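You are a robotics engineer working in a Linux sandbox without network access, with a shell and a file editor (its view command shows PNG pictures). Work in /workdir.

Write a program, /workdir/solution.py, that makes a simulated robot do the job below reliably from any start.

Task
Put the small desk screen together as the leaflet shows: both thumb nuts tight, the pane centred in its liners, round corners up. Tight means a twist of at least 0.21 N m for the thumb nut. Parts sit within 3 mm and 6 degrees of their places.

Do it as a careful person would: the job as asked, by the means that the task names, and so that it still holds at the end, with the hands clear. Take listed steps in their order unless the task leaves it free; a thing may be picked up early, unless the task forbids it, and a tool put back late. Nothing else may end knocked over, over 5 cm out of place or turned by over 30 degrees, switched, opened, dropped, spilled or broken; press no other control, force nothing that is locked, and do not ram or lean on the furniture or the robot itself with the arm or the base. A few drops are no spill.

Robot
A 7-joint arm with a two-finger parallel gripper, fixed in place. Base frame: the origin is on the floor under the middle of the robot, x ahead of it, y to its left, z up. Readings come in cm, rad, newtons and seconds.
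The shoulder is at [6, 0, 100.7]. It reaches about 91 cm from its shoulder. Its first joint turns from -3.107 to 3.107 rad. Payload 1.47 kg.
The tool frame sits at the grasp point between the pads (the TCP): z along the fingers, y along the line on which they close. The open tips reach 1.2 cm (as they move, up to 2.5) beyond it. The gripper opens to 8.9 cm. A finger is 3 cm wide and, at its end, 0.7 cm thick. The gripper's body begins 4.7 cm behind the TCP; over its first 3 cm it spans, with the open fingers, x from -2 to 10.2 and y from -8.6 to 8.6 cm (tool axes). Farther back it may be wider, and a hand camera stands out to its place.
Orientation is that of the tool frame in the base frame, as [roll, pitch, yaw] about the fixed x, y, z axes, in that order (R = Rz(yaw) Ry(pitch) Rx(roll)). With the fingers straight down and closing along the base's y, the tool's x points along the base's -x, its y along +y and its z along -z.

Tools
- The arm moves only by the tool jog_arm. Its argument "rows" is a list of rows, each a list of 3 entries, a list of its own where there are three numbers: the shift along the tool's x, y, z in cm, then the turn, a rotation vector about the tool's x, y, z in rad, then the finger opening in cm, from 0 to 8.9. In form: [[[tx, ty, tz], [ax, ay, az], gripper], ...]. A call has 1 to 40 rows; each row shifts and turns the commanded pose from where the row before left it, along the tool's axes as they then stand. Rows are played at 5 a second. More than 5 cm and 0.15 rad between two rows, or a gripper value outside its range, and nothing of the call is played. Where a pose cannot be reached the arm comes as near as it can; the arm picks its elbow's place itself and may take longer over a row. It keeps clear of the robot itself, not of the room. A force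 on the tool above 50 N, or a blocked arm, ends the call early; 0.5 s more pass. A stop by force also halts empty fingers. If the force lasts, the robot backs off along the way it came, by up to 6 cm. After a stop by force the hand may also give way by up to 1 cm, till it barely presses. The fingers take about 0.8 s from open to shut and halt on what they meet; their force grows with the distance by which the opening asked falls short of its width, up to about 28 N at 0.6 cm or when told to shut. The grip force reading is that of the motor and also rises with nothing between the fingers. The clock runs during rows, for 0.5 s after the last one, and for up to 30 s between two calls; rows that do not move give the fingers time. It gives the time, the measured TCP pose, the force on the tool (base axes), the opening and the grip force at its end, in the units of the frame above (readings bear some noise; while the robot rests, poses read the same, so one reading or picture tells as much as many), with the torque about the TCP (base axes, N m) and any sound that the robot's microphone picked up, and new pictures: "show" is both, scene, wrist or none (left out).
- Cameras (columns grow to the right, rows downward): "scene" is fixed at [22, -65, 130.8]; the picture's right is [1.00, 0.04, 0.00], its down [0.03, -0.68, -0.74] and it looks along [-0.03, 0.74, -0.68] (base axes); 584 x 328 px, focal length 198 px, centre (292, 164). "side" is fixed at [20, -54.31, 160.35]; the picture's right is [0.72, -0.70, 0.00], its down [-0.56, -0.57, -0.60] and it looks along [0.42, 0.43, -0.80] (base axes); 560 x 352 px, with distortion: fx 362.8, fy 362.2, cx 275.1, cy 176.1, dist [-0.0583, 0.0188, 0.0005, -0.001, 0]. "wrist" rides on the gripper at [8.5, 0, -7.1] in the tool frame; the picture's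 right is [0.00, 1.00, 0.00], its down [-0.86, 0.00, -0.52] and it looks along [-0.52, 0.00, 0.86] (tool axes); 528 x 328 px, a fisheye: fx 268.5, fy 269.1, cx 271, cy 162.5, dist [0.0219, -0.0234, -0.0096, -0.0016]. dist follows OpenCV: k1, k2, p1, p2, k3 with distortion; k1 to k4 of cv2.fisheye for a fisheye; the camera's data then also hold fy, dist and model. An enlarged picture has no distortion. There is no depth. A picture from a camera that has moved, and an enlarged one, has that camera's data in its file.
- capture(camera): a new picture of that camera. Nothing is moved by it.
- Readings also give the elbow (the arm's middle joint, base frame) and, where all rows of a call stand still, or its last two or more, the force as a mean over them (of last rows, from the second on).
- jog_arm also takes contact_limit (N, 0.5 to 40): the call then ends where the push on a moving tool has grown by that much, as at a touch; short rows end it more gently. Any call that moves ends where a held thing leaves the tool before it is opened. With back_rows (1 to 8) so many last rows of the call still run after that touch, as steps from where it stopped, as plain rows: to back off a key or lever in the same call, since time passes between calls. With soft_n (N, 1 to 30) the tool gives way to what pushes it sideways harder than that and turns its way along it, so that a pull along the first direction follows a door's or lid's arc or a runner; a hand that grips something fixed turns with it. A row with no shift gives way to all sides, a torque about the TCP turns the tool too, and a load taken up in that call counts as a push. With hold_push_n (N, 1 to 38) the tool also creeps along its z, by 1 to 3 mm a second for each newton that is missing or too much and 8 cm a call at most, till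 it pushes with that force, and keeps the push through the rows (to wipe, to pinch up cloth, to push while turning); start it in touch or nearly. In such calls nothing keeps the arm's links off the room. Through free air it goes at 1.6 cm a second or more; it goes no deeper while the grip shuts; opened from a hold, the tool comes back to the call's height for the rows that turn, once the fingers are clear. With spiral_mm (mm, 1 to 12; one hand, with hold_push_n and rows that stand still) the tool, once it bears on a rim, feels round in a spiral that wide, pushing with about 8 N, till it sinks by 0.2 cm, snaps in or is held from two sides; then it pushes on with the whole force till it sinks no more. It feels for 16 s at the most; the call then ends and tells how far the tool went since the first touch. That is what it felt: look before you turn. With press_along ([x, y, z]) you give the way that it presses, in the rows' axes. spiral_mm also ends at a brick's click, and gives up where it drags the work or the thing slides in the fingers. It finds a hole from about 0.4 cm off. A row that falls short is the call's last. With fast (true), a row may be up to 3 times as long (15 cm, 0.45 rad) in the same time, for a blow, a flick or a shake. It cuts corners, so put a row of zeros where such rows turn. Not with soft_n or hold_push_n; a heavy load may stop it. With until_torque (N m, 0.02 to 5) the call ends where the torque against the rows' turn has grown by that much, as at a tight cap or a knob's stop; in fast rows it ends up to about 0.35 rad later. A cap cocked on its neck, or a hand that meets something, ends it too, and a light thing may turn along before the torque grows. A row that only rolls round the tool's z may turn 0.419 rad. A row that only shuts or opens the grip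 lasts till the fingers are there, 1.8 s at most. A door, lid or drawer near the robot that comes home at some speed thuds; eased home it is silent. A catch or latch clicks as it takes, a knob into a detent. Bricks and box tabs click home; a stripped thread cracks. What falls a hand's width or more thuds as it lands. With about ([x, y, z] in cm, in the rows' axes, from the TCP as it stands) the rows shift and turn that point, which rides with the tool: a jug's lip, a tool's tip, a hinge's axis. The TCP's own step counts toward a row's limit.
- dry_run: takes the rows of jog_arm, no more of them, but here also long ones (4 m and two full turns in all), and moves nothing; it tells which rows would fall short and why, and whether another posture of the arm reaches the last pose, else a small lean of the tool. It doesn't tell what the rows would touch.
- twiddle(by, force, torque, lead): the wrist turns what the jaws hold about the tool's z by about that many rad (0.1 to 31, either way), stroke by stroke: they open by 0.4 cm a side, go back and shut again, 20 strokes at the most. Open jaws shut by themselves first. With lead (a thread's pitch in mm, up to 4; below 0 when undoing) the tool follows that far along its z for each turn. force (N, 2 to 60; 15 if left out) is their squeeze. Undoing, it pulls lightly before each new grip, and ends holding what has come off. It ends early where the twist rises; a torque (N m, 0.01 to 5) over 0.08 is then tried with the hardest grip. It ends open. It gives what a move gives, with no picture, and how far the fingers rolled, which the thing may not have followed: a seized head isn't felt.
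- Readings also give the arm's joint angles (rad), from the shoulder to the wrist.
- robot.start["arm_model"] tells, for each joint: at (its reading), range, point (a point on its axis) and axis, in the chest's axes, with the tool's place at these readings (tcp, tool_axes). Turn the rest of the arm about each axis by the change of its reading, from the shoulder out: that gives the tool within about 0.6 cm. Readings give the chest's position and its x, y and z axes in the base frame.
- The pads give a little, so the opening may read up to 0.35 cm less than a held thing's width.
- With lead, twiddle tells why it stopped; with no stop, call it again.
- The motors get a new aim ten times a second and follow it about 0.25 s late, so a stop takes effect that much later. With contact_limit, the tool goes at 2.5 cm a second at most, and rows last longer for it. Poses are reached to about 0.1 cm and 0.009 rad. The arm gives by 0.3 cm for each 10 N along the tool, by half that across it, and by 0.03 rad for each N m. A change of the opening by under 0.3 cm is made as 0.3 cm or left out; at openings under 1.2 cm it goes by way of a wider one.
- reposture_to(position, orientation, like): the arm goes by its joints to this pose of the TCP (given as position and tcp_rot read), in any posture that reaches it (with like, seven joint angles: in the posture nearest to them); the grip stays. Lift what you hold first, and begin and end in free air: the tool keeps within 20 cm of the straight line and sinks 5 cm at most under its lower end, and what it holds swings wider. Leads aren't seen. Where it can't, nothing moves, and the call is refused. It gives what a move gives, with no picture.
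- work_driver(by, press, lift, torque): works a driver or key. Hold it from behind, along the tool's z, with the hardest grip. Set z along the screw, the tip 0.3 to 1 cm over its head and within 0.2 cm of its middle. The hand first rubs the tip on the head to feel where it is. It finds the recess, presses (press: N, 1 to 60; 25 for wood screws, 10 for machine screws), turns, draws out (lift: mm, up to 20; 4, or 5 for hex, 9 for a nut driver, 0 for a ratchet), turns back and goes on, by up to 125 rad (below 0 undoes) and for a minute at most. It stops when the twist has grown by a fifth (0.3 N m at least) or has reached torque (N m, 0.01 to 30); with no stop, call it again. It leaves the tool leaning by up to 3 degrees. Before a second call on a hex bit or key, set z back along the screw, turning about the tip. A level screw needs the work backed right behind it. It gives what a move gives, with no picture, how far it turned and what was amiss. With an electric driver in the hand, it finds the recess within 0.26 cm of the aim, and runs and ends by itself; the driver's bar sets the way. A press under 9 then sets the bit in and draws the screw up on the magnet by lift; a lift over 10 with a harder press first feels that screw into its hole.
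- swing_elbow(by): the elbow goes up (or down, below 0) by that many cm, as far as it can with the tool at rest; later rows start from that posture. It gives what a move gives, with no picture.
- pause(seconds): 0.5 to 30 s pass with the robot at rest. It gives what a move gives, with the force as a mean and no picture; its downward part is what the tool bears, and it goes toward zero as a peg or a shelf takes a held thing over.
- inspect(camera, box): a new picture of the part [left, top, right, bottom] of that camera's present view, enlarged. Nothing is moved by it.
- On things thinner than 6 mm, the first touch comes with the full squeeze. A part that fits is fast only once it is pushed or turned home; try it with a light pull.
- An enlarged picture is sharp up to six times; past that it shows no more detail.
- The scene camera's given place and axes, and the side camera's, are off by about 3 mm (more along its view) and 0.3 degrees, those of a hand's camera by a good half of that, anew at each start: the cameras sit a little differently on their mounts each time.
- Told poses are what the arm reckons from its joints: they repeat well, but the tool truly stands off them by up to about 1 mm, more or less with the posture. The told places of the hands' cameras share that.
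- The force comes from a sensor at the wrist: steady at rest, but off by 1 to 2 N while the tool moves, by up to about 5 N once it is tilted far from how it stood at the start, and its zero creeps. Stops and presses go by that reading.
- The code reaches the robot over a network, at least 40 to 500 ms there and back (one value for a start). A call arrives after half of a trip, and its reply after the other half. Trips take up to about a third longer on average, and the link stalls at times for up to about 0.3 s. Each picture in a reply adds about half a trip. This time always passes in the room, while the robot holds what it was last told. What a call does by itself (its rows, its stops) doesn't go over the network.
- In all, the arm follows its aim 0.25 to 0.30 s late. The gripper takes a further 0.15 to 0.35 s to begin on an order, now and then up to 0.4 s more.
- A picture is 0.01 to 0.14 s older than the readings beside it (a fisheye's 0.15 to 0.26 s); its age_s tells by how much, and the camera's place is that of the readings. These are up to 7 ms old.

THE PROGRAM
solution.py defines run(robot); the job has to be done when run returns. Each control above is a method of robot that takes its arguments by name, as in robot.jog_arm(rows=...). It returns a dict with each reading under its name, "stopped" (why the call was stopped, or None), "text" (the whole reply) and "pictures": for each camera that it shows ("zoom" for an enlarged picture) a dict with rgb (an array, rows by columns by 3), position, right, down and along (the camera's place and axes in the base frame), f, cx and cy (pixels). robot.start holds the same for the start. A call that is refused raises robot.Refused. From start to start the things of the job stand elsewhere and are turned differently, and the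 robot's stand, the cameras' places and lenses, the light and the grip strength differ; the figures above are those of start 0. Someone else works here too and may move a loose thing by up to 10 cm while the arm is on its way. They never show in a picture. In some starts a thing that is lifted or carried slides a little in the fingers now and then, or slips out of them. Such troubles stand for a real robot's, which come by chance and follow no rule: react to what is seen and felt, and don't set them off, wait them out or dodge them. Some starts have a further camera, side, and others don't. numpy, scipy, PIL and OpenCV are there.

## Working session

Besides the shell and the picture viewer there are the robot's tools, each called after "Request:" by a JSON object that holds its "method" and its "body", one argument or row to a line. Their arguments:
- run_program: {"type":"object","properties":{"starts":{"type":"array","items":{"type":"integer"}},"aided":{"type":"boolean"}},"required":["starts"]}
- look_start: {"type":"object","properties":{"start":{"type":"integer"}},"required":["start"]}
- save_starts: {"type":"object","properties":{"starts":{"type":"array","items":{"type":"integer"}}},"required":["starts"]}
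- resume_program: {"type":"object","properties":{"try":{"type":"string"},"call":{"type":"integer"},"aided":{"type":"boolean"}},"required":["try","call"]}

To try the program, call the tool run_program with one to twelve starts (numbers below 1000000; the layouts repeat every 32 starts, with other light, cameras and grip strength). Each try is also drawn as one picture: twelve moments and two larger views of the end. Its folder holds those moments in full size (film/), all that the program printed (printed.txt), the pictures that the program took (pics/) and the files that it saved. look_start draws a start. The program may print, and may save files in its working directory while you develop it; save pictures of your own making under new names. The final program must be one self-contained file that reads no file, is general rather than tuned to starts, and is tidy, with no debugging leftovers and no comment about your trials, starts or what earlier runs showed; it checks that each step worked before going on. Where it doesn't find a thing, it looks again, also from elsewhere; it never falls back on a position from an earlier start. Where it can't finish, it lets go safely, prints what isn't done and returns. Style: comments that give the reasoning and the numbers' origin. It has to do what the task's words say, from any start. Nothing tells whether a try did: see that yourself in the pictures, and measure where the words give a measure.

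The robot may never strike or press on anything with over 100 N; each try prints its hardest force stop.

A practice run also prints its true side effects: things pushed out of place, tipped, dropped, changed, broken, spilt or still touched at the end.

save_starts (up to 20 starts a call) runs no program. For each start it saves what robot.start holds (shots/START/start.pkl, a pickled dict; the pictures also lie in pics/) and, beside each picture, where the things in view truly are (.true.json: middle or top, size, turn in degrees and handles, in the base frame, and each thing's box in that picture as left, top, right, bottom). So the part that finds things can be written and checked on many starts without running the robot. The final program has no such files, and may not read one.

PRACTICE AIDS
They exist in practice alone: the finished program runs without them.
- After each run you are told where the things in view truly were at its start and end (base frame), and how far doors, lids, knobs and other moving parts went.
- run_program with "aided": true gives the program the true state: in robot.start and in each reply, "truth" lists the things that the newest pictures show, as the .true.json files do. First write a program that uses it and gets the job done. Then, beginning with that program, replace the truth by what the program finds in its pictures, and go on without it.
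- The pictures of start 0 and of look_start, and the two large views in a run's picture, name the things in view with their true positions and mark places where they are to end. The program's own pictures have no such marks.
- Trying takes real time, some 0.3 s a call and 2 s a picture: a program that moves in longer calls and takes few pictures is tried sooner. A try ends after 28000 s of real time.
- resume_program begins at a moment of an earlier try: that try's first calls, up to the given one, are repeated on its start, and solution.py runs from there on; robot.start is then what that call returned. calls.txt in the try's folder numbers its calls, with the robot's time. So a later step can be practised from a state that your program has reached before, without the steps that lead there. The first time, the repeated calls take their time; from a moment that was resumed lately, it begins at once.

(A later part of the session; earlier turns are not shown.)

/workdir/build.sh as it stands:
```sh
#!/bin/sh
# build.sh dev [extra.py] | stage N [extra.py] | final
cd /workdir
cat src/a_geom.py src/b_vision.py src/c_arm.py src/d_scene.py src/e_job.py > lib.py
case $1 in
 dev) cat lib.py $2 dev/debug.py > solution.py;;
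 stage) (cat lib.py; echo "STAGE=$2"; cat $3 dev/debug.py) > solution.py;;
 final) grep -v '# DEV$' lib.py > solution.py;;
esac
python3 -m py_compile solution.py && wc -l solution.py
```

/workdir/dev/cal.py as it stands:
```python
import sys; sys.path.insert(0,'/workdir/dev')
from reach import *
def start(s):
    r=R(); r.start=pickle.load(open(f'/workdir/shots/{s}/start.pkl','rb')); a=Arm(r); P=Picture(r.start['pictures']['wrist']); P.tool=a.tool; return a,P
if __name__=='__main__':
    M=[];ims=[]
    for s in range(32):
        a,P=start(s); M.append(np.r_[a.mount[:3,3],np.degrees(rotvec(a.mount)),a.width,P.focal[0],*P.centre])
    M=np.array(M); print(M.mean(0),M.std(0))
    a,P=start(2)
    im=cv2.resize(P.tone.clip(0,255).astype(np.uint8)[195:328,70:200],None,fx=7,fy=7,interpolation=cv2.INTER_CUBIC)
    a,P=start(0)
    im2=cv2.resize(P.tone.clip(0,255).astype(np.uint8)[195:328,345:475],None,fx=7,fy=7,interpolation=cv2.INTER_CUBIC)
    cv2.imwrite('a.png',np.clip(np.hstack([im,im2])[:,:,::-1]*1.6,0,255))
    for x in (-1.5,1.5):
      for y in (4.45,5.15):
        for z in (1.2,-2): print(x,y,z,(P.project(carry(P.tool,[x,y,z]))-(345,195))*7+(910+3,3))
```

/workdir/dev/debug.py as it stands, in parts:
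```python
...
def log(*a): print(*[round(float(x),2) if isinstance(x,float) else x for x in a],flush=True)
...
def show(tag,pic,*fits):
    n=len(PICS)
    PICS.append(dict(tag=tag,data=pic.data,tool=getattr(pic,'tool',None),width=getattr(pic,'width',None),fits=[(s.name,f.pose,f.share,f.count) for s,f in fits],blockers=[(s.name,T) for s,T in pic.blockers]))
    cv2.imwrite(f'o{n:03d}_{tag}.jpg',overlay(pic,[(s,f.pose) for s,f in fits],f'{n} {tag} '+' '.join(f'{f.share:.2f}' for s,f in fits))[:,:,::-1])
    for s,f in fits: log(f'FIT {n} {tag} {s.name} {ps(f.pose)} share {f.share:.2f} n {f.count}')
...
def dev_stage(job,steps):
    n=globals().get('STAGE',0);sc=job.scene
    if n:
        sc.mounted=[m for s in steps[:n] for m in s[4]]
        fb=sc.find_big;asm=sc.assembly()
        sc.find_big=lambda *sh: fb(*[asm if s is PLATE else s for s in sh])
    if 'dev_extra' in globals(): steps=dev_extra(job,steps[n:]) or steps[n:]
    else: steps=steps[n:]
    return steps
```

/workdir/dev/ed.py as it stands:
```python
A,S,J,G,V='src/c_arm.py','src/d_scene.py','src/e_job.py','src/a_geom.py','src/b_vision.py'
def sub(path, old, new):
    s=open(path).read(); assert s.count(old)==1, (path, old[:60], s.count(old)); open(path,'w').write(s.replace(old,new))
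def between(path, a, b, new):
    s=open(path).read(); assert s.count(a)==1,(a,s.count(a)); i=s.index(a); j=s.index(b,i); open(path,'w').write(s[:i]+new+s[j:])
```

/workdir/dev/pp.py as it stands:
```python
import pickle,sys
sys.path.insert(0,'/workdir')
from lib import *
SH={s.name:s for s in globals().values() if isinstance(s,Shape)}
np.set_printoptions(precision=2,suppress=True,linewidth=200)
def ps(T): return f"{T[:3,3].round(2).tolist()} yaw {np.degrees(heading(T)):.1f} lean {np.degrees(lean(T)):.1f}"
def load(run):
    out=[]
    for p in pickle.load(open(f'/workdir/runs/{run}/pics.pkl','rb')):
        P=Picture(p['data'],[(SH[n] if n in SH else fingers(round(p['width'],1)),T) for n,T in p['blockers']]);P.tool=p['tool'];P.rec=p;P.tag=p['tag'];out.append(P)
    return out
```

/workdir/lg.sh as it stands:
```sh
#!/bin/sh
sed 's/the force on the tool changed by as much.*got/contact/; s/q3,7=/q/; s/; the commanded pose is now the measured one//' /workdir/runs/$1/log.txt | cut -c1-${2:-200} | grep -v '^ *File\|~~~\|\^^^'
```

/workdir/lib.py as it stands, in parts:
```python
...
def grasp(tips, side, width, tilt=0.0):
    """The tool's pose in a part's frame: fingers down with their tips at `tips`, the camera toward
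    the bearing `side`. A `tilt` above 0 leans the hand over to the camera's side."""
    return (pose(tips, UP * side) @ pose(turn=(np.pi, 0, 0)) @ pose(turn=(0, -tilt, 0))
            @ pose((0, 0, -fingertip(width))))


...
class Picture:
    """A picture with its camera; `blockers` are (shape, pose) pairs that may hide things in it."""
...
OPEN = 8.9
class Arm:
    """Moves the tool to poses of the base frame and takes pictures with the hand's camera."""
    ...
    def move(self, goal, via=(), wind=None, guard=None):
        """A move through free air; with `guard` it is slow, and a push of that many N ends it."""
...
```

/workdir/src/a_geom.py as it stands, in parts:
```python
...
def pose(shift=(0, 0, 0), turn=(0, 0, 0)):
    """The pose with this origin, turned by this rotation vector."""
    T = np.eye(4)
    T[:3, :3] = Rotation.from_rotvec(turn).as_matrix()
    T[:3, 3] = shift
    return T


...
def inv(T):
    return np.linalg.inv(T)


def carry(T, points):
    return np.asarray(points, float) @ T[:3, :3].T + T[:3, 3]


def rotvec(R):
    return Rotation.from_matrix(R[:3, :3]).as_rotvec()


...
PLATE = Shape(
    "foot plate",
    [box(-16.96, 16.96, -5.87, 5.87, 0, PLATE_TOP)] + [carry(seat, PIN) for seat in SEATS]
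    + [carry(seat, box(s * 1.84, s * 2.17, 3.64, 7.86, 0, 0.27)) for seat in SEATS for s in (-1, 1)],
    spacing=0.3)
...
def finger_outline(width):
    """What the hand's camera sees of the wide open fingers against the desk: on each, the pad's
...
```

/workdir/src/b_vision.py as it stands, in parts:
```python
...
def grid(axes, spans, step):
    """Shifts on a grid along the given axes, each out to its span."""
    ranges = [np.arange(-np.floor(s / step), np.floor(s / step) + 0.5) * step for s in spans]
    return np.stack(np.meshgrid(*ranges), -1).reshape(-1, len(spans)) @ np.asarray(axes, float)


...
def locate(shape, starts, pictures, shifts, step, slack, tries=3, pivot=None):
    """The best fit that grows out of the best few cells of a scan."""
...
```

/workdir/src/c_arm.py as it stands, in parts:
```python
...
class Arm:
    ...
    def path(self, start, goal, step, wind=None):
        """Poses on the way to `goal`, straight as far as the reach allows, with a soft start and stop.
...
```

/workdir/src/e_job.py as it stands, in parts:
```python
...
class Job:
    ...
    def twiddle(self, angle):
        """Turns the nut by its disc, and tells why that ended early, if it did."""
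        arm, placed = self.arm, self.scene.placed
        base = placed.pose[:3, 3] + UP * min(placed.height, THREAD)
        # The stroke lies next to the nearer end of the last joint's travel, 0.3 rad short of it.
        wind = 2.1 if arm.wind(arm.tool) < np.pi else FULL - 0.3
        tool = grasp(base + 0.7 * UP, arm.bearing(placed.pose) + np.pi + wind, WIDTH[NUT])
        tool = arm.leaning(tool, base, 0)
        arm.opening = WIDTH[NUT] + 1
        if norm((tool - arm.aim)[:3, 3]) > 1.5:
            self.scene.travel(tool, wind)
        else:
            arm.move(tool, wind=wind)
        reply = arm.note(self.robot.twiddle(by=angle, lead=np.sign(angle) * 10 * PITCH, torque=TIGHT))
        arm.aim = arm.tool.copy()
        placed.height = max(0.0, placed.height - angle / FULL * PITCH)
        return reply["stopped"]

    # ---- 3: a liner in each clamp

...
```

```bash
cd /workdir && cat > /tmp/e1.py <<'EOF'
exec(open('dev/ed.py').read())
sub(J,'''        return reply["stopped"]

    # ---- 3''','''        if "stopped" in reply["text"]: log('   STOPPED field', repr(reply["stopped"]))  # DEV
        return reply["text"].partition("stopped: ")[2].partition("\\n")[0]

    # ---- 3''')
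sub('dev/debug.py',"width=getattr(pic,'width',None),","width=getattr(pic,'width',None),error=getattr(pic,'error',np.eye(4)),")
sub('dev/debug.py',"sc.find_big=lambda *sh: fb(*[asm if s is PLATE else s for s in sh])","sc.find_big=lambda sh,first=(): fb([asm if s is PLATE else s for s in sh],first)")
sub('dev/pp.py',"for n,T in p['blockers']]);","for n,T in p['blockers']],p.get('error',np.eye(4)));")
EOF
python3 /tmp/e1.py && ./build.sh dev && cat > dev/cal4.py <<'EOF'
from cal import *
import time
d=np.load('/tmp/d.npy')
out=[]
for s in range(32):
    a,P=start(s); t=time.time()
    L=finger_outline(a.width)
    f=locate(L,[P.tool],[P],grid(np.eye(3),(0.9,)*3,0.1),0.1,(0.3,0.3,0.3,0.003,0.003,0.003))
    e=inv(P.tool)@f.pose; out.append(np.r_[carry(e,L.middle)-carry(pose(d[s,:3],d[s,3:]),L.middle),f.share,np.degrees(rotvec(e))])
    print(s,e[:3,3],out[-1],f.count,round(time.time()-t,1))
out=np.array(out); print(out.mean(0).round(3),out.std(0).round(3),abs(out).max(0),out[:,3].min())
EOF
cd dev && python3 cal4.py
```

```text
1841 solution.py
0 [ 0.11 -0.11 -0.05] [ 0.   -0.    0.    1.    0.11  0.   -0.06] 120 0.2
1 [-0.02 -0.15 -0.28] [ 0.   -0.    0.    1.   -0.02 -0.03  0.1 ] 120 0.1
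2 [ 0.09 -0.08  0.04] [-0.    0.    0.01  1.   -0.13  0.05  0.1 ] 120 0.1
3 [ 0.17  0.01 -0.28] [-0.    0.    0.    0.96 -0.16  0.    0.1 ] 120 0.1
4 [-0.04 -0.14 -0.12] [-0.    0.    0.01  1.    0.08 -0.01 -0.07] 120 0.1
5 [ 0.21 -0.15 -0.07] [ 0.   -0.    0.    1.   -0.02  0.03  0.09] 120 0.1
6 [ 0.05 -0.08 -0.06] [ 0.   -0.   -0.    1.    0.15  0.04 -0.12] 120 0.1
7 [-0.11 -0.19  0.35] [ 0.   -0.01  0.    1.    0.13 -0.02  0.01] 120 0.1
8 [-0.15 -0.11  0.21] [-0.   -0.    0.01  0.97  0.01 -0.03  0.01] 120 0.2
9 [-0.03 -0.17 -0.07] [ 0.   -0.    0.    0.99  0.08 -0.02 -0.03] 120 0.1
10 [ 0.03 -0.1  -0.02] [ 0.    0.   -0.    0.99  0.08  0.01 -0.05] 120 0.1
11 [-0.06  0.23  0.28] [ 0.    0.   -0.01  0.99 -0.06 -0.01  0.  ] 120 0.1
12 [ 0.15 -0.16  0.06] [ 0.   -0.    0.    0.97  0.13  0.03 -0.08] 120 0.1
13 [ 0.2  -0.    0.07] [ 0.   -0.   -0.    0.97 -0.02  0.05  0.06] 120 0.1
14 [-0.19 -0.05  0.07] [-0.   -0.   -0.    0.9  -0.04 -0.02  0.05] 120 0.1
15 [ 0.18 -0.19 -0.31] [ 0.   -0.   -0.    1.    0.06 -0.01 -0.06] 120 0.2
16 [ 0.34  0.06 -0.25] [ 0.    0.    0.    1.   -0.03  0.07  0.  ] 120 0.1
17 [-0.19  0.06  0.13] [-0.    0.    0.01  1.   -0.11 -0.05  0.04] 120 0.1
18 [ 0.02 -0.13 -0.05] [-0.   -0.    0.01  0.99  0.12  0.02 -0.03] 120 0.1
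19 [-0.14  0.13  0.23] [ 0.01  0.   -0.01  0.99 -0.   -0.07 -0.05] 120 0.1
20 [-0.05  0.12  0.1 ] [-0.    0.    0.01  0.97 -0.07  0.05  0.08] 120 0.1
21 [ 0.29 -0.17 -0.02] [ 0.   -0.01  0.    0.93  0.17  0.05 -0.09] 120 0.1
22 [-0.08 -0.07 -0.07] [ 0.   -0.    0.    0.98 -0.11  0.02  0.1 ] 120 0.1
23 [-0.3   0.21  0.07] [ 0.01  0.   -0.01  0.99  0.02 -0.06 -0.07] 120 0.1
24 [ 0.07  0.03 -0.08] [ 0.   -0.    0.    0.99 -0.03  0.01  0.04] 120 0.1
25 [-0.07  0.06 -0.03] [ 0.   -0.   -0.01  0.99 -0.12 -0.05  0.08] 120 0.1
26 [ 0.02 -0.07 -0.05] [ 0.   -0.   -0.    0.98 -0.01 -0.04  0.05] 120 0.1
27 [ 0.   -0.03  0.42] [ 0.   -0.   -0.    1.    0.04 -0.01 -0.  ] 120 0.1
28 [-0.18 -0.03  0.41] [ 0.    0.   -0.    1.   -0.15 -0.03  0.13] 120 0.2
29 [-0.04  0.18  0.04] [ 0.    0.01 -0.01  0.99 -0.18 -0.02  0.1 ] 120 0.1
30 [ 0.1   0.08 -0.14] [ 0.    0.   -0.01  0.96 -0.06 -0.01 -0.01] 120 0.1
31 [ 0.33  0.   -0.03] [-0.    0.    0.01  1.    0.07  0.06 -0.08] 120 0.1
[ 0.   -0.    0.    0.98 -0.    0.    0.01] [0.   0.   0.01 0.02 0.1  0.04 0.07] [0.01 0.01 0.01 1.   0.18 0.07 0.13] 0.9
```

Request:
{"method": "run_program", "body": {
  "starts": [8,9,15,28,21,16]
}}

```text
start 8: the program ran to its end; ended at 1189 s after 416 calls; force stops 0; side effects: none; picture: runs/022_start8/film.png
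truly, at the start (base frame, cm): screen foot plate middle [58.2, -23.0, 76.5], turned -135.0 degrees; screen clamp middle [59.9, 19.0, 78.6], turned -62.0 degrees; clamp liner middle [49.8, 17.3, 77.6], turned -56.0 degrees; screen clamp middle [63.3, 10.6, 78.6], turned -73.0 degrees; clamp liner middle [51.6, 12.7, 77.6], turned -88.0 degrees; frosted pane middle [61.2, -50.4, 84.7], turned -6.0 degrees; thumb nut middle [53.7, 7.6, 76.2], turned -68.0 degrees; thumb nut middle [55.7, 2.8, 76.2], turned -68.0 degrees; pane stand middle [61.2, -50.4, 77.2], turned -96.0 degrees
truly, at the end (base frame, cm): screen foot plate middle [58.1, -23.0, 76.5], turned -135.0 degrees; screen clamp middle [65.1, -15.9, 79.0], turned -134.0 degrees; clamp liner middle [67.0, -17.6, 80.8], turned 45.0 degrees; screen clamp middle [51.1, -30.0, 79.0], turned -135.0 degrees; clamp liner middle [52.8, -31.8, 80.8], turned 45.0 degrees; frosted pane middle [59.9, -24.7, 87.5], turned 45.0 degrees; thumb nut middle [48.7, -27.7, 77.4], turned 70.0 degrees; thumb nut middle [62.7, -13.5, 77.4], turned 16.0 degrees; parts tray middle [58.8, 12.3, 75.5], turned -68.0 degrees; leaflet middle [87.8, -13.1, 88.3], turned -87.0 degrees
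truly, parts that move: spray trigger turns from 0 (shut) to 19 (open) degrees: -0 at the start, -0 to -0 on the way, -0 at the end; spray nozzle turns from 0 (shut) to 90 (open) degrees: 0 at the start, 0 to 0 on the way, 0 at the end

start 9: the program ran to its end; ended at 1429 s after 690 calls; force stops 0; side effects: none; picture: runs/022_start9/film.png
truly, at the start (base frame, cm): screen foot plate middle [69.4, -16.2, 76.5], turned -105.0 degrees; screen clamp middle [69.1, 25.2, 78.6], turned -84.0 degrees; clamp liner middle [59.0, 27.5, 77.6], turned -78.0 degrees; screen clamp middle [69.1, 16.2, 78.6], turned -95.0 degrees; clamp liner middle [59.1, 22.5, 77.6], turned -110.0 degrees; frosted pane middle [61.6, -47.1, 84.7], turned -16.0 degrees; thumb nut middle [59.1, 17.0, 76.2], turned -90.0 degrees; thumb nut middle [59.1, 11.8, 76.2], turned -90.0 degrees; parts tray middle [65.6, 19.5, 75.5], turned -90.0 degrees
truly, at the end (base frame, cm): screen foot plate middle [69.4, -16.2, 76.5], turned -105.0 degrees; screen clamp middle [66.8, -25.9, 79.0], turned -104.0 degrees; clamp liner middle [74.4, -7.2, 80.8], turned 75.0 degrees; screen clamp middle [72.0, -6.6, 79.0], turned -104.0 degrees; clamp liner middle [69.3, -26.4, 80.8], turned 75.0 degrees; frosted pane middle [71.7, -16.8, 87.5], turned 75.0 degrees; thumb nut middle [63.5, -25.0, 77.4], turned -1.0 degrees; thumb nut middle [68.7, -5.6, 77.4], turned 66.0 degrees; leaflet middle [92.2, -14.6, 88.3], turned -91.0 degrees; pane stand middle [61.6, -47.1, 77.2], turned -106.0 degrees; parts tray middle [65.6, 19.5, 75.5], turned -90.0 degrees
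truly, parts that move: spray trigger turns from 0 (shut) to 19 (open) degrees: -0 at the start, -0 to -0 on the way, -0 at the end; spray nozzle turns from 0 (shut) to 90 (open) degrees: 0 at the start, 0 to 0 on the way, 0 at the end

start 15: the program ran to its end; ended at 2000 s after 559 calls; force stops 0; side effects: screen liner1 is still touched; picture: runs/022_start15/film.png
truly, at the start (base frame, cm): screen foot plate middle [65.4, -6.5, 76.5], turned 69.0 degrees; screen clamp middle [70.5, 34.5, 78.6], turned -85.0 degrees; clamp liner middle [60.5, 37.0, 77.6], turned -79.0 degrees; screen clamp middle [70.3, 25.5, 78.6], turned -96.0 degrees; clamp liner middle [60.4, 32.0, 77.6], turned -111.0 degrees; frosted pane middle [58.4, -33.9, 84.7], turned -2.0 degrees; thumb nut middle [60.3, 26.5, 76.2], turned -91.0 degrees; thumb nut middle [60.2, 21.3, 76.2], turned -91.0 degrees
truly, at the end (base frame, cm): screen foot plate middle [65.4, -6.5, 76.5], turned 69.0 degrees; screen clamp middle [69.1, 2.8, 79.0], turned 69.0 degrees; clamp liner middle [59.6, -15.0, 80.8], turned 69.0 degrees; screen clamp middle [61.9, -15.9, 79.0], turned 69.0 degrees; clamp liner middle [66.7, 3.5, 85.3], turned 69.0 degrees; frosted pane middle [58.4, -33.9, 84.7], turned -2.0 degrees; thumb nut middle [65.0, -17.1, 77.4], turned -20.0 degrees; thumb nut middle [72.1, 1.6, 77.4], turned -37.0 degrees; leaflet middle [91.7, -1.8, 88.3], turned -95.0 degrees; parts tray middle [66.9, 28.9, 75.5], turned -91.0 degrees; pane stand middle [58.4, -33.9, 77.2], turned -92.0 degrees
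truly, parts that move: spray trigger turns from 0 (shut) to 19 (open) degrees: -0 at the start, -0 to -0 on the way, -0 at the end

start 28: the program ran to its end; ended at 1053 s after 292 calls; force stops 0; side effects: none; picture: runs/022_start28/film.png
truly, at the start (base frame, cm): screen foot plate middle [71.3, -11.8, 76.5], turned 92.0 degrees; screen clamp middle [68.2, 30.5, 78.6], turned -86.0 degrees; clamp liner middle [58.3, 33.1, 77.6], turned -80.0 degrees; screen clamp middle [67.9, 21.5, 78.6], turned -97.0 degrees; clamp liner middle [58.1, 28.1, 77.6], turned -112.0 degrees; frosted pane middle [59.5, -39.1, 84.7], turned 3.0 degrees; thumb nut middle [57.9, 22.6, 76.2], turned -92.0 degrees; thumb nut middle [57.8, 17.4, 76.2], turned -92.0 degrees
truly, at the end (base frame, cm): screen foot plate middle [71.2, -11.8, 76.5], turned 92.0 degrees; screen clamp middle [70.9, -1.8, 79.0], turned 92.0 degrees; clamp liner middle [69.2, -21.9, 80.8], turned 92.0 degrees; screen clamp middle [71.7, -21.8, 79.0], turned 92.0 degrees; clamp liner middle [68.4, -1.9, 80.8], turned 92.0 degrees; frosted pane middle [68.8, -11.9, 87.5], turned 92.0 degrees; thumb nut middle [74.3, -1.7, 77.4], turned 37.0 degrees; thumb nut middle [75.0, -21.7, 77.4], turned 85.0 degrees; pane stand middle [59.5, -39.1, 77.2], turned -87.0 degrees; leaflet middle [91.3, -7.0, 88.3], turned -95.0 degrees
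truly, parts that move: spray trigger turns from 0 (shut) to 19 (open) degrees: -0 at the start, -0 to -0 on the way, -0 at the end; spray nozzle turns from 0 (shut) to 90 (open) degrees: 0 at the start, 0 to 0 on the way, 0 at the end

start 21: the program ran to its end; ended at 1219 s after 447 calls; force stops 0; side effects: none; picture: runs/022_start21/film.png
truly, at the start (base frame, cm): screen foot plate middle [65.5, -4.1, 76.5], turned -86.0 degrees; screen clamp middle [69.6, 36.3, 78.6], turned -82.0 degrees; clamp liner middle [59.5, 38.2, 77.6], turned -76.0 degrees; screen clamp middle [70.0, 27.3, 78.6], turned -93.0 degrees; clamp liner middle [59.7, 33.2, 77.6], turned -108.0 degrees; frosted pane middle [67.2, -33.8, 84.7], turned 11.0 degrees; thumb nut middle [59.9, 27.7, 76.2], turned -88.0 degrees; thumb nut middle [60.1, 22.5, 76.2], turned -88.0 degrees
truly, at the end (base frame, cm): screen foot plate middle [65.4, -4.1, 76.5], turned -86.0 degrees; screen clamp middle [65.9, -14.1, 79.0], turned -86.0 degrees; clamp liner middle [67.1, 6.0, 80.8], turned 93.0 degrees; screen clamp middle [64.6, 5.8, 79.0], turned -86.0 degrees; clamp liner middle [68.4, -13.9, 80.8], turned 94.0 degrees; frosted pane middle [67.8, -4.0, 87.5], turned 94.0 degrees; thumb nut middle [62.6, -14.3, 77.4], turned 17.0 degrees; thumb nut middle [61.3, 5.7, 77.4], turned 79.0 degrees; pane stand middle [67.2, -33.8, 77.2], turned -79.0 degrees
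truly, parts that move: spray trigger turns from 0 (shut) to 19 (open) degrees: -0 at the start, -0 to -0 on the way, -0 at the end

start 16: the program ran to its end; ended at 939 s after 279 calls; force stops 0; side effects: none; picture: runs/022_start16/film.png
truly, at the start (base frame, cm): screen foot plate middle [71.4, -10.7, 76.5], turned 82.0 degrees; screen clamp middle [68.8, 31.5, 78.6], turned -72.0 degrees; clamp liner middle [58.5, 31.6, 77.6], turned -66.0 degrees; screen clamp middle [70.6, 22.7, 78.6], turned -83.0 degrees; clamp liner middle [59.5, 26.7, 77.6], turned -98.0 degrees; frosted pane middle [67.7, -40.7, 84.7], turned 28.0 degrees; thumb nut middle [60.7, 21.3, 76.2], turned -78.0 degrees; thumb nut middle [61.8, 16.3, 76.2], turned -78.0 degrees
truly, at the end (base frame, cm): screen foot plate middle [71.3, -10.6, 76.5], turned 82.0 degrees; screen clamp middle [72.8, -0.8, 79.0], turned 82.0 degrees; clamp liner middle [67.6, -20.3, 80.8], turned 82.0 degrees; screen clamp middle [70.1, -20.6, 79.0], turned 82.0 degrees; clamp liner middle [70.3, -0.5, 80.8], turned 83.0 degrees; frosted pane middle [69.0, -10.4, 87.5], turned 83.0 degrees; thumb nut middle [76.1, -1.2, 77.4], turned 17.0 degrees; thumb nut middle [73.3, -21.0, 77.4], turned 80.0 degrees; leaflet middle [92.1, -7.6, 88.3], turned -91.0 degrees
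truly, parts that move: spray trigger turns from 0 (shut) to 19 (open) degrees: -0 at the start, -0 to -0 on the way, -0 at the end
```

```bash
cd /workdir; for s in 8 9 15 28 21 16; do echo "== $s"; grep -h 'Trouble\|Stopped\|Error\|together\|PANE off\|HOP\|CAL\|STOPPED' runs/022_start$s/log.txt | cut -c1-170 | awk '/HOP/{h++; printf "%s ", $NF; next} {print}' | head -40; done
```

```text
== 8
CAL [-0.03, -0.03, 0.24] yaw -0.0 lean 0.1 1.0 mount [ 8.55  0.05 -7.04] [ 8.44 -0.05 -7.07]
0.18 0.2 0.55 0.52 -0.13    STOPPED field 'the twist at the wrist rose to the torque asked for'
Trouble: a move was stopped: stopped in row 3: the force on the tool changed by as much as was asked; the commanded pose now lies on the row's line, as far along as the t
0.56 0.57 -0.07    STOPPED field 'the twist at the wrist rose to the torque asked for'
-0.47 2.85 2.98 2.83 3.0 2.87 2.97 0.01 0.41    PANE off [0.22, -0.04, 0.16] yaw 0.1 lean 0.4 [-0.36  0.09  0.08]
   PANE off [-0.05, 0.07, 0.11] yaw 0.0 lean 0.4 [0.41 0.09 0.05]
The screen is put together.
== 9
CAL [0.14, -0.07, 0.0] yaw 0.0 lean 0.0 1.0 mount [ 8.59  0.03 -7.04] [ 8.43 -0.02 -7.09]
0.49 2.19 2.16 0.44 0.58 0.55 0.5 0.54 0.56 0.56 -0.08    STOPPED field 'the twist at the wrist rose to the torque asked for'
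0.8 0.79 0.8 0.79 0.81 0.78 0.79 0.77 0.79 0.8 0.79 0.78 0.81 0.79 0.78 0.76 0.79 0.8 0.11    STOPPED field 'the twist at the wrist rose to the torque asked for'
1.97 2.47 1.98 1.98 -0.35 2.8 2.79 2.79 2.79 2.79 2.79 2.58 2.77 2.79 2.79 2.69 2.78 2.79 2.77 -0.12 -0.06    PANE off [-0.02, 0.12, 0.07] yaw -0.0 lean 1.0 [ 1.   -0.07 -0.03]
The screen is put together.
== 15
CAL [0.28, 0.01, -0.26] yaw 0.1 lean 0.1 1.0 mount [ 8.56  0.07 -7.06] [ 8.47 -0.09 -7.07]
0.1 0.07 0.6 0.44 0.62 0.58 0.58 0.48 0.58 0.6 0.59 -0.05    STOPPED field 'the twist at the wrist rose to the torque asked for'
0.58 0.59 0.56 0.59 0.58 -0.06    STOPPED field 'the twist at the wrist rose to the torque asked for'
2.89 2.88 2.88 2.88 2.89 2.14 -0.1 2.61     if o.get('t',0)>globals().get('TMAX',2000): raise RuntimeError('dev time limit')
RuntimeError: dev time limit
== 28
CAL [-0.18, 0.05, 0.39] yaw 0.1 lean 0.1 1.0 mount [ 8.51  0.05 -7.08] [ 8.5  -0.08 -7.06]
0.44 0.1 -0.01    STOPPED field 'the twist at the wrist rose to the torque asked for'
0.93 0.25    STOPPED field 'the twist at the wrist rose to the torque asked for'
-0.21 -0.26 0.3    PANE off [0.02, 0.03, 0.05] yaw 0.3 lean 0.3 [-0.33 -0.06  0.28]
The screen is put together.
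== 21
CAL [0.09, -0.07, -0.05] yaw -0.0 lean 0.1 1.0 mount [ 8.38  0.02 -7.12] [ 8.6  -0.03 -7.06]
2.24 2.28 2.25 2.27 2.19 0.12 0.23 0.55 0.52 0.52 0.52 0.54 -0.12    STOPPED field 'the twist at the wrist rose to the torque asked for'
0.68 -0.02    STOPPED field 'the twist at the wrist rose to the torque asked for'
2.61 2.6 2.59 2.58 2.61 -0.21 -0.2 0.01    PANE off [0.42, 0.03, 0.04] yaw -0.3 lean 0.3 [-0.23  0.1  -0.31]
   PANE off [-0.01, 0.03, 0.05] yaw -0.4 lean 0.2 [ 0.1   0.12 -0.36]
The screen is put together.
== 16
CAL [0.3, -0.07, -0.26] yaw 0.0 lean 0.1 1.0 mount [ 8.51 -0.1  -7.07] [ 8.53  0.05 -7.07]
0.16 0.12 0.02    STOPPED field 'the twist at the wrist rose to the torque asked for'
-0.16    STOPPED field 'the twist at the wrist rose to the torque asked for'
-0.03 -0.2 -0.01    PANE off [-0.03, -0.22, 0.15] yaw -0.2 lean 0.4 [-0.23  0.3  -0.21]
The screen is put together.
```

```bash
cd /workdir && for s in 8 9 15 28 21 16; do echo "== $s"; grep -h 'tool vs' runs/022_start$s/log.txt | awk 'NR%4==0' | head -12 | sed 's/   tool vs picture//' | tr '\n' ' '; echo; grep -c 'tool vs' runs/022_start$s/log.txt;  grep -c FIT runs/022_start$s/log.txt; done; ./lg.sh 022_start21 170 | grep -v 'tool vs' | sed -n 1,75p
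```

```text
== 8
 [ 0.1  -0.03  0.02]  [ 0.08 -0.1   0.02]  [ 0.07 -0.1   0.04]  [ 0.09 -0.12  0.03]  [ 0.07 -0.1  -0.  ]  [ 0.09 -0.1   0.02]  [ 0.04 -0.1   0.02]  [ 0.07 -0.1  -0.01]  [ 0.07 -0.11  0.06]  [ 0.1  -0.1   0.01]  [ 0.06 -0.1   0.01]  [ 0.01 -0.08  0.02] 
54
89
== 9
 [-0.02 -0.03 -0.05]  [ 0.16 -0.11  0.05]  [ 0.16 -0.12  0.05]  [ 0.16 -0.12  0.06]  [ 0.15 -0.11  0.05]  [ 0.04 -0.02  0.02]  [ 0.16 -0.16  0.06]  [ 0.15 -0.11  0.03]  [-0.01 -0.08  0.1 ]  [ 0.15 -0.14  0.05]  [ 0.15 -0.13  0.06]  [ 0.18 -0.14  0.04] 
91
128
== 15
 [-0.04 -0.07 -0.08]  [ 0.03 -0.02  0.05]  [ 0.08 -0.19  0.02]  [ 0.1  -0.21  0.01]  [ 0.08 -0.19  0.01]  [-0.05 -0.09  0.08]  [ 0.07 -0.19  0.04]  [ 0.09 -0.18  0.04]  [ 0.06 -0.2   0.07]  [ 0.1  -0.2   0.03]  [ 0.07 -0.17  0.01]  [ 0.1  -0.19  0.01] 
53
83
== 28
 [-0.04 -0.09  0.02]  [-0.01 -0.02 -0.03]  [-0.01 -0.11  0.01]  [ 0.02 -0.06 -0.  ]  [-0.01 -0.15 -0.06]  [ 0.01 -0.04 -0.01]  [ 0.02 -0.09 -0.01]  [ 0.03 -0.11 -0.01]  [-0.04 -0.07 -0.04] 
39
63
== 21
 [-0.02  0.06  0.04]  [-0.19 -0.07 -0.06]  [-0.24 -0.06 -0.01]  [-0.23 -0.09 -0.06]  [-0.22 -0.05 -0.04]  [-0.23 -0.02 -0.03]  [-0.21 -0.08 -0.04]  [-0.05  0.11 -0.04]  [-0.22 -0.08 -0.05]  [-0.21 -0.07 -0.04]  [-0.21 -0.06 -0.07]  [-0.2  -0.08 -0.05] 
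60
82
== 16
 [ 0.03 -0.04 -0.01]  [-0.05 -0.03  0.05]  [-0.03 -0.06  0.01]  [-0.02  0.18  0.02]  [-0.02  0.16  0.01]  [ 0.05 -0.01  0.04]  [-0.01  0.13 -0.02]  [-0.02  0.18 -0.03]  [ 0.06  0.07 -0.  ] 
38
59
CAL [0.09, -0.07, -0.05] yaw -0.0 lean 0.1 1.0 mount [ 8.38  0.02 -7.12] [ 8.6  -0.03 -7.06]
FIT 0 foot plate foot plate [65.65, -3.94, 75.08] yaw -85.9 lean 0.0 share 0.98 n 598
FIT 1 foot plate foot plate [65.59, -4.02, 75.2] yaw -85.9 lean 0.0 share 0.98 n 579
FIT 2 tray tray [66.48, 30.85, 74.68] yaw 92.2 lean 0.1 share 0.98 n 210
FIT 3 tray tray [66.33, 30.86, 74.17] yaw 92.1 lean 0.1 share 0.98 n 175
FIT 4 pane pane [67.37, -33.84, 76.18] yaw 11.6 lean 0.1 share 0.83 n 223
FIT 5 pane pane [66.98, -33.78, 76.06] yaw 11.6 lean 0.1 share 1.00 n 254
FIT 6 clamp clamp [66.4, 35.98, 75.39] yaw -82.1 lean 0.0 share 0.93 n 674
FIT 6 clamp clamp [66.71, 27.56, 75.32] yaw -92.8 lean 0.1 share 0.92 n 613
FIT 7 thumb nut thumb nut [59.93, 27.81, 75.29] yaw 0.0 lean 0.0 share 0.96 n 178
FIT 7 thumb nut thumb nut [60.13, 22.6, 75.3] yaw -0.6 lean 0.0 share 0.94 n 186
FIT 8 liner liner [59.73, 33.31, 75.34] yaw 72.2 lean 0.0 share 0.89 n 167
FIT 8 liner liner [59.54, 38.33, 75.33] yaw 104.4 lean 0.1 share 0.89 n 370
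  #15 jog_ n=4 {'contact_limit': 8} t=47.9 p=[72.35, 27.32, 84.78] F=[0.4, -0.4, -0.4] T=[0.06, 0.07, 0.0] w=4.52 g=0.1 q0.2,0.4,-2.6 
FIT 9 clamp clamp [66.43, 27.45, 75.36] yaw -92.9 lean 0.1 share 0.93 n 430
  #18 jog_ n=13 {'contact_limit': 6} t=53.3 p=[72.04, 27.1, 78.77] F=[0.1, 0.0, -0.2] T=[0.0, 0.02, 0.0] w=4.52 g=0.1 q0.2,0.4,-2.5 
  #20 jog_ n=3 {'contact_limit': 12} t=56.4 p=[72.05, 27.13, 79.72] F=[0.2, 0.0, -1.7] T=[-0.01, 0.02, 0.0] w=3.33 g=28.4 q0.2,0.4,-2.5 
   carry at 2
FIT 10 at_foot plate foot plate [65.27, -4.11, 75.11] yaw -85.9 lean 0.3 share 0.95 n 482
FIT 11 at_foot plate foot plate [65.27, -4.11, 75.11] yaw -85.9 lean 0.3 share 0.95 n 482
   vs expected [0.07, -0.33, -0.09] yaw 0.0 lean 0.3
FIT 12 held clamp [61.72, 2.11, 81.83] yaw -85.9 lean 0.5 share 0.93 n 316
   in hand change [ 0.21 -0.02  0.02] [-0.27 -0.27 -0.1 ]
  #28 jog_ n=8 {'contact_limit': 8} t=67.4 p=[66.57, 5.96, 82.15] F=[0.4, -0.1, -1.6] T=[0.01, 0.05, 0.0] w=3.33 g=27.4 q-0.3,0.4,-2.9 
   settle [ 0.01 -0.03  0.01] [ 0.14  0.02 -0.02]
   settle [-0.02 -0.03  0.  ] [ 0.14  0.02 -0.02]
   settle [ 0.    0.02 -0.02] [-0.32 -0.13 -0.04]
  #32 jog_ n=23 {'contact_limit': 4} t=73.5 p=[66.62, 5.97, 81.42] F=[2.1, 0.5, -0.4] T=[-0.02, -0.05, -0.01] w=3.33 g=27.8 q-0.3,0.4,-2.9 ["stopped in row 7: contact"]
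TOUCH left 2.32 [ 2.1  0.5 -0.4]
  #33 jog_ n=19 {'contact_limit': 4} t=75.1 p=[66.58, 5.98, 81.34] F=[-0.3, 0.4, -0.8] T=[-0.06, 0.03, -0.01] w=3.33 g=27.8 q-0.3,0.4,-2.9 ["stopped in row 4: contact"]
TOUCH left 2.24 [-0.3  0.4 -0.8]
  HOP [0. 0.] left 2.24
  #34 jog_ n=3 {'contact_limit': 20} t=76.4 p=[66.57, 5.98, 81.99] F=[0.2, 0.2, -1.7] T=[-0.04, 0.02, 0.0] w=3.33 g=28.3 q-0.3,0.4,-2.9 
FIT 13 held clamp [60.95, 5.52, 78.57] yaw -85.8 lean 0.6 share 0.95 n 311
   in hand change [ 0.02 -0.01  0.  ] [-0.17 -0.37  0.05]
  #37 jog_ n=2 {'contact_limit': 8} t=79.5 p=[66.66, 6.04, 82.15] F=[-0.2, -0.1, -1.7] T=[0.01, -0.04, 0.0] w=3.33 g=28.1 q-0.3,0.4,-2.9 
   settle [ 0.03 -0.02  0.02] [ 0.3   0.06 -0.06]
   settle [-0.05  0.04  0.03] [-0.43  0.41 -0.15]
   settle [-0.03 -0.07 -0.02] [0.29 0.18 0.4 ]
  #42 jog_ n=22 {'contact_limit': 4} t=86.8 p=[66.59, 5.99, 81.39] F=[-0.1, 0.2, -1.5] T=[-0.03, 0.0, 0.0] w=3.33 g=27.6 q-0.3,0.4,-2.9 ["stopped in row 6: contact"]
TOUCH left 2.29 [-0.1  0.2 -1.5]
  #43 jog_ n=19 {'contact_limit': 4} t=88.2 p=[66.62, 5.98, 81.38] F=[0.6, 0.0, 0.0] T=[0.0, 0.09, 0.0] w=3.33 g=27.7 q-0.3,0.4,-2.9 ["stopped in row 3: contact"]
TOUCH left 2.28 [0.6 0.  0. ]
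  HOP [0.  0.1] left 2.28
  #44 jog_ n=3 {'contact_limit': 20} t=89.6 p=[66.62, 5.98, 81.97] F=[0.1, 0.3, -1.7] T=[-0.05, 0.0, 0.0] w=3.33 g=27.9 q-0.3,0.5,-2.9 
FIT 14 held clamp [60.99, 5.54, 78.54] yaw -85.8 lean 0.2 share 0.93 n 312
   in hand change [-0.01  0.    0.  ] [ 0.    0.02 -0.02]
  #47 jog_ n=2 {'contact_limit': 8} t=92.6 p=[66.46, 5.93, 82.15] F=[0.1, -0.2, -1.6] T=[0.03, 0.0, 0.0] w=3.33 g=27.6 q-0.3,0.4,-2.9 
   settle [ 0.05 -0.06  0.01] [ 0.3   0.08 -0.04]
   settle [-0.06 -0.02 -0.02] [-0.16 -0.07 -0.06]
   settle [-0.01  0.   -0.02] [-0.16 -0.07 -0.06]
  #51 jog_ n=23 {'contact_limit': 4} t=98.7 p=[66.48, 6.03, 81.39] F=[0.4, -0.1, 0.3] T=[0.0, 0.09, 0.0] w=3.33 g=27.5 q-0.3,0.5,-2.9 ["stopped in row 7: contact"]
TOUCH left 2.29 [ 0.4 -0.1  0.3]
  #52 jog_ n=19 {'contact_limit': 4} t=100.2 p=[66.48, 6.03, 81.35] F=[0.3, -0.2, 0.3] T=[0.01, 0.09, 0.01] w=3.33 g=28.2 q-0.3,0.5,-2.9 ["stopped in row 4: contact"]
TOUCH left 2.25 [ 0.3 -0.2  0.3]
  HOP [ 0.  -0.1] left 2.25
  #53 jog_ n=3 {'contact_limit': 20} t=101.6 p=[66.46, 5.99, 81.97] F=[0.2, 0.1, -1.8] T=[-0.02, 0.03, 0.0] w=3.33 g=27.6 q-0.3,0.5,-2.9 
FIT 15 held clamp [60.87, 5.53, 78.5] yaw -85.8 lean 0.5 share 0.94 n 308
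   in hand change [ 0.  0. -0.] [-0.   -0.11 -0.01]
  #56 jog_ n=2 {'contact_limit': 8} t=104.6 p=[66.51, 5.88, 82.12] F=[0.2, 0.2, -1.7] T=[-0.02, -0.02, 0.0] w=3.33 g=27.8 q-0.3,0.5,-2.9 
   settle [-0.08 -0.06 -0.03] [0.11 0.24 0.13]
   settle [ 0.01 -0.    0.02] [0.11 0.24 0.13]
  #59 jog_ n=23 {'contact_limit': 4} t=109.3 p=[66.56, 5.89, 81.4] F=[0.0, -0.4, 0.3] T=[0.04, 0.14, 0.01] w=3.33 g=27.8 q-0.3,0.4,-2.9 ["stopped in row 7: contact"]
TOUCH left 2.3 [ 0.  -0.4  0.3]
  #60 jog_ n=19 {'contact_limit': 4} t=110.8 p=[66.56, 5.89, 81.37] F=[0.3, 0.3, -1.6] T=[-0.04, 0.05, 0.0] w=3.33 g=28.1 q-0.3,0.4,-2.9 ["stopped in row 4: contact"]
TOUCH left 2.27 [ 0.3  0.3 -1.6]
  HOP [0.1 0. ] left 2.27
  #61 jog_ n=3 {'contact_limit': 20} t=112.2 p=[66.54, 5.88, 81.95] F=[0.1, 0.3, -1.7] T=[-0.05, 0.01, 0.0] w=3.33 g=27.5 q-0.3,0.5,-2.9 
FIT 16 held clamp [60.94, 5.41, 78.52] yaw -86.0 lean 0.7 share 0.93 n 310
   in hand change [ 0.03  0.   -0.  ] [ 0.03 -0.68 -0.02]
  #64 jog_ n=2 {'contact_limit': 8} t=115.2 p=[66.54, 6.04, 82.17] F=[0.0, 0.1, -1.7] T=[-0.03, -0.01, 0.0] w=3.33 g=27.8 q-0.3,0.5,-2.9 
   settle [ 0.04 -0.03 -0.01] [ 0.05 -0.16 -0.14]
   settle [ 0.01 -0.04 -0.01] [ 0.05 -0.16 -0.14]
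   settle [-0.04 -0.01  0.04] [-0.14  0.11  0.13]
  #69 jog_ n=23 {'contact_limit': 4} t=122.7 p=[66.54, 6.06, 81.43] F=[0.4, 0.0, 0.4] T=[-0.01, 0.15, 0.01] w=3.33 g=27.8 q-0.3,0.5,-2.9 ["stopped in row 7: contact"]
```

```bash
cd /workdir/dev && cat > /tmp/t.py <<'EOF'
import sys; sys.path.insert(0,'/workdir/dev')
from cal import *
np.set_printoptions(precision=3,suppress=True,linewidth=200)
M=[]
for s in range(32):
    st=pickle.load(open(f'/workdir/shots/{s}/start.pkl','rb')); a,P=start(s)
    m=st['arm_model']; ch=np.array(st['chest position'])
    A=a.tool.copy(); A[:3,3]=np.array(m['tcp'])+(0,0,ch[2].round(0))
    nominal=carry(P.pose@inv(a.mount),(0,0,0))
    b=a.tool[:3,3]-(P.eye-a.tool[:3,:3]@(8.5,0,-7.1))
    if s<12 or s==21: print(s,'mount',a.mount[:3,3],np.degrees(rotvec(a.mount)),'b',b,'chest',ch,'pos-tcp',a.tool[:3,3]-m['tcp'])
    M.append(np.r_[a.mount[:3,3],np.degrees(rotvec(a.mount))])
print(np.mean(M,0),np.std(M,0)); print(st.keys(), st['pictures']['wrist'].keys(), st['pictures']['wrist']['position'], st['pictures']['wrist']['right'])
EOF
python3 /tmp/t.py; sed -n 1,12p ../runs/022_start21/calls.txt | cut -c1-200
```

```text
0 mount [ 8.53  -0.076 -7.06 ] [-24.409 -24.434  87.469] b [0.03  0.076 0.04 ] chest [  0.02   0.01 100.71] pos-tcp [  0.01  -0.01 100.7 ]
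1 mount [ 8.45  -0.039 -7.06 ] [-24.447 -24.56   87.69 ] b [-0.05   0.039  0.04 ] chest [ -0.     0.01 100.7 ] pos-tcp [  0.    -0.01 100.7 ]
2 mount [ 8.45  -0.088 -7.1  ] [-24.448 -24.293  87.494] b [-0.05   0.088 -0.   ] chest [ -0.01   0.   100.71] pos-tcp [  0.     0.   100.68]
3 mount [ 8.6   -0.001 -7.06 ] [-24.392 -24.5    87.708] b [0.1   0.001 0.04 ] chest [ -0.    -0.01 100.7 ] pos-tcp [  0.01  -0.02 100.7 ]
4 mount [ 8.43  -0.046 -7.07 ] [-24.459 -24.291  87.582] b [-0.07   0.046  0.03 ] chest [ -0.01   0.01 100.7 ] pos-tcp [  0.     0.   100.68]
5 mount [ 8.62   0.039 -7.1  ] [-24.342 -24.391  87.644] b [ 0.12  -0.039 -0.   ] chest [  0.    0.  100.7] pos-tcp [  0.01   0.   100.68]
6 mount [ 8.444 -0.024 -7.043] [-24.616 -24.468  87.565] b [-0.056  0.024  0.057] chest [  0.01   0.01 100.7 ] pos-tcp [  0.     0.   100.71]
7 mount [ 8.49   0.079 -7.05 ] [-24.372 -24.476  87.58 ] b [-0.01  -0.079  0.05 ] chest [ -0.01   0.01 100.7 ] pos-tcp [  0.    0.  100.7]
8 mount [ 8.44  -0.051 -7.07 ] [-24.408 -24.304  87.526] b [-0.06   0.051  0.03 ] chest [  0.01  -0.   100.69] pos-tcp [  0.01  -0.02 100.68]
9 mount [ 8.43  -0.019 -7.09 ] [-24.386 -24.549  87.572] b [-0.07   0.019  0.01 ] chest [  0.01   0.01 100.71] pos-tcp [  0.01  -0.02 100.7 ]
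10 mount [ 8.45  -0.034 -7.04 ] [-24.369 -24.471  87.612] b [-0.05   0.034  0.06 ] chest [ -0.01   0.01 100.71] pos-tcp [  0.    -0.02 100.71]
11 mount [ 8.48   0.074 -7.09 ] [-24.422 -24.366  87.663] b [-0.02  -0.074  0.01 ] chest [ -0.01   0.01 100.7 ] pos-tcp [  0.    -0.01 100.69]
21 mount [ 8.6   -0.032 -7.06 ] [-24.369 -24.564  87.615] b [0.1   0.032 0.04 ] chest [ -0.01  -0.   100.71] pos-tcp [  0.     0.01 100.7 ]
[  8.505   0.001  -7.068 -24.429 -24.41   87.572] [0.064 0.058 0.015 0.057 0.087 0.064]
dict_keys(['stopped', 'text', 't', 'position', 'tcp_rot', 'wrist_force', 'wrist_torque', 'width', 'grip_force', 'joint angles', 'elbow', 'chest position', 'chest axes', 'pictures', 'arm_model']) dict_keys(['position', 'right', 'down', 'along', 'f', 'cx', 'cy', 'fy', 'dist', 'model', 'age_s', 'rgb']) [ 36.74   9.6  113.98] [ 0.     1.    -0.001]
1 7.7 s jog_arm
2 8.0 s capture
3 8.4 s capture
4 9.9 s jog_arm
5 10.2 s capture
6 16.9 s jog_arm
7 17.2 s inspect
8 21.9 s jog_arm
9 22.2 s inspect
10 28.4 s jog_arm
11 28.6 s inspect
12 33.8 s jog_arm
```

```bash
cd /workdir && cat lib.py | grep -v '# DEV$' > solution.py && cat >> solution.py <<'EOF'
def run(robot):
    np.set_printoptions(precision=3,suppress=True,linewidth=200)
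    arm=Arm(robot); M=arm.mount.copy(); M[:3,3]=(8.5,0,-7.07)
    for x,y,z,side in [(55,20,95,3.1),(60,25,85,3.1),(61,25,85,3.1),(61,24,85,3.1),(60,25,85,1.5),(60,25,85,0),(68,-5,86,0),(68,-8,86,0),(68,-5,86,1.5),(68,-5,86,3.0),(68,-8,86,3.0),(55,-25,100,2.5),(55,-25,100,0)]:
        arm.move(grasp((x,y,z),side,OPEN))
        r=robot.inspect(camera='wrist',box=[200,100,300,200]) if x==61 else robot.capture(camera='wrist')
        P=Picture(list(r['pictures'].values())[0])
        d=arm.tool[:3,3]-(P.eye-arm.tool[:3,:3]@M[:3,3])
        print((x,y,z,side),'d',d,'rot',np.degrees(rotvec(arm.tool@M@inv(P.pose))), 'fresh',np.array(r['position'])-arm.tool[:3,3] if 'position' in r else list(r), r['t'] if 't' in r else '')
EOF
```

```text
(no output)
```

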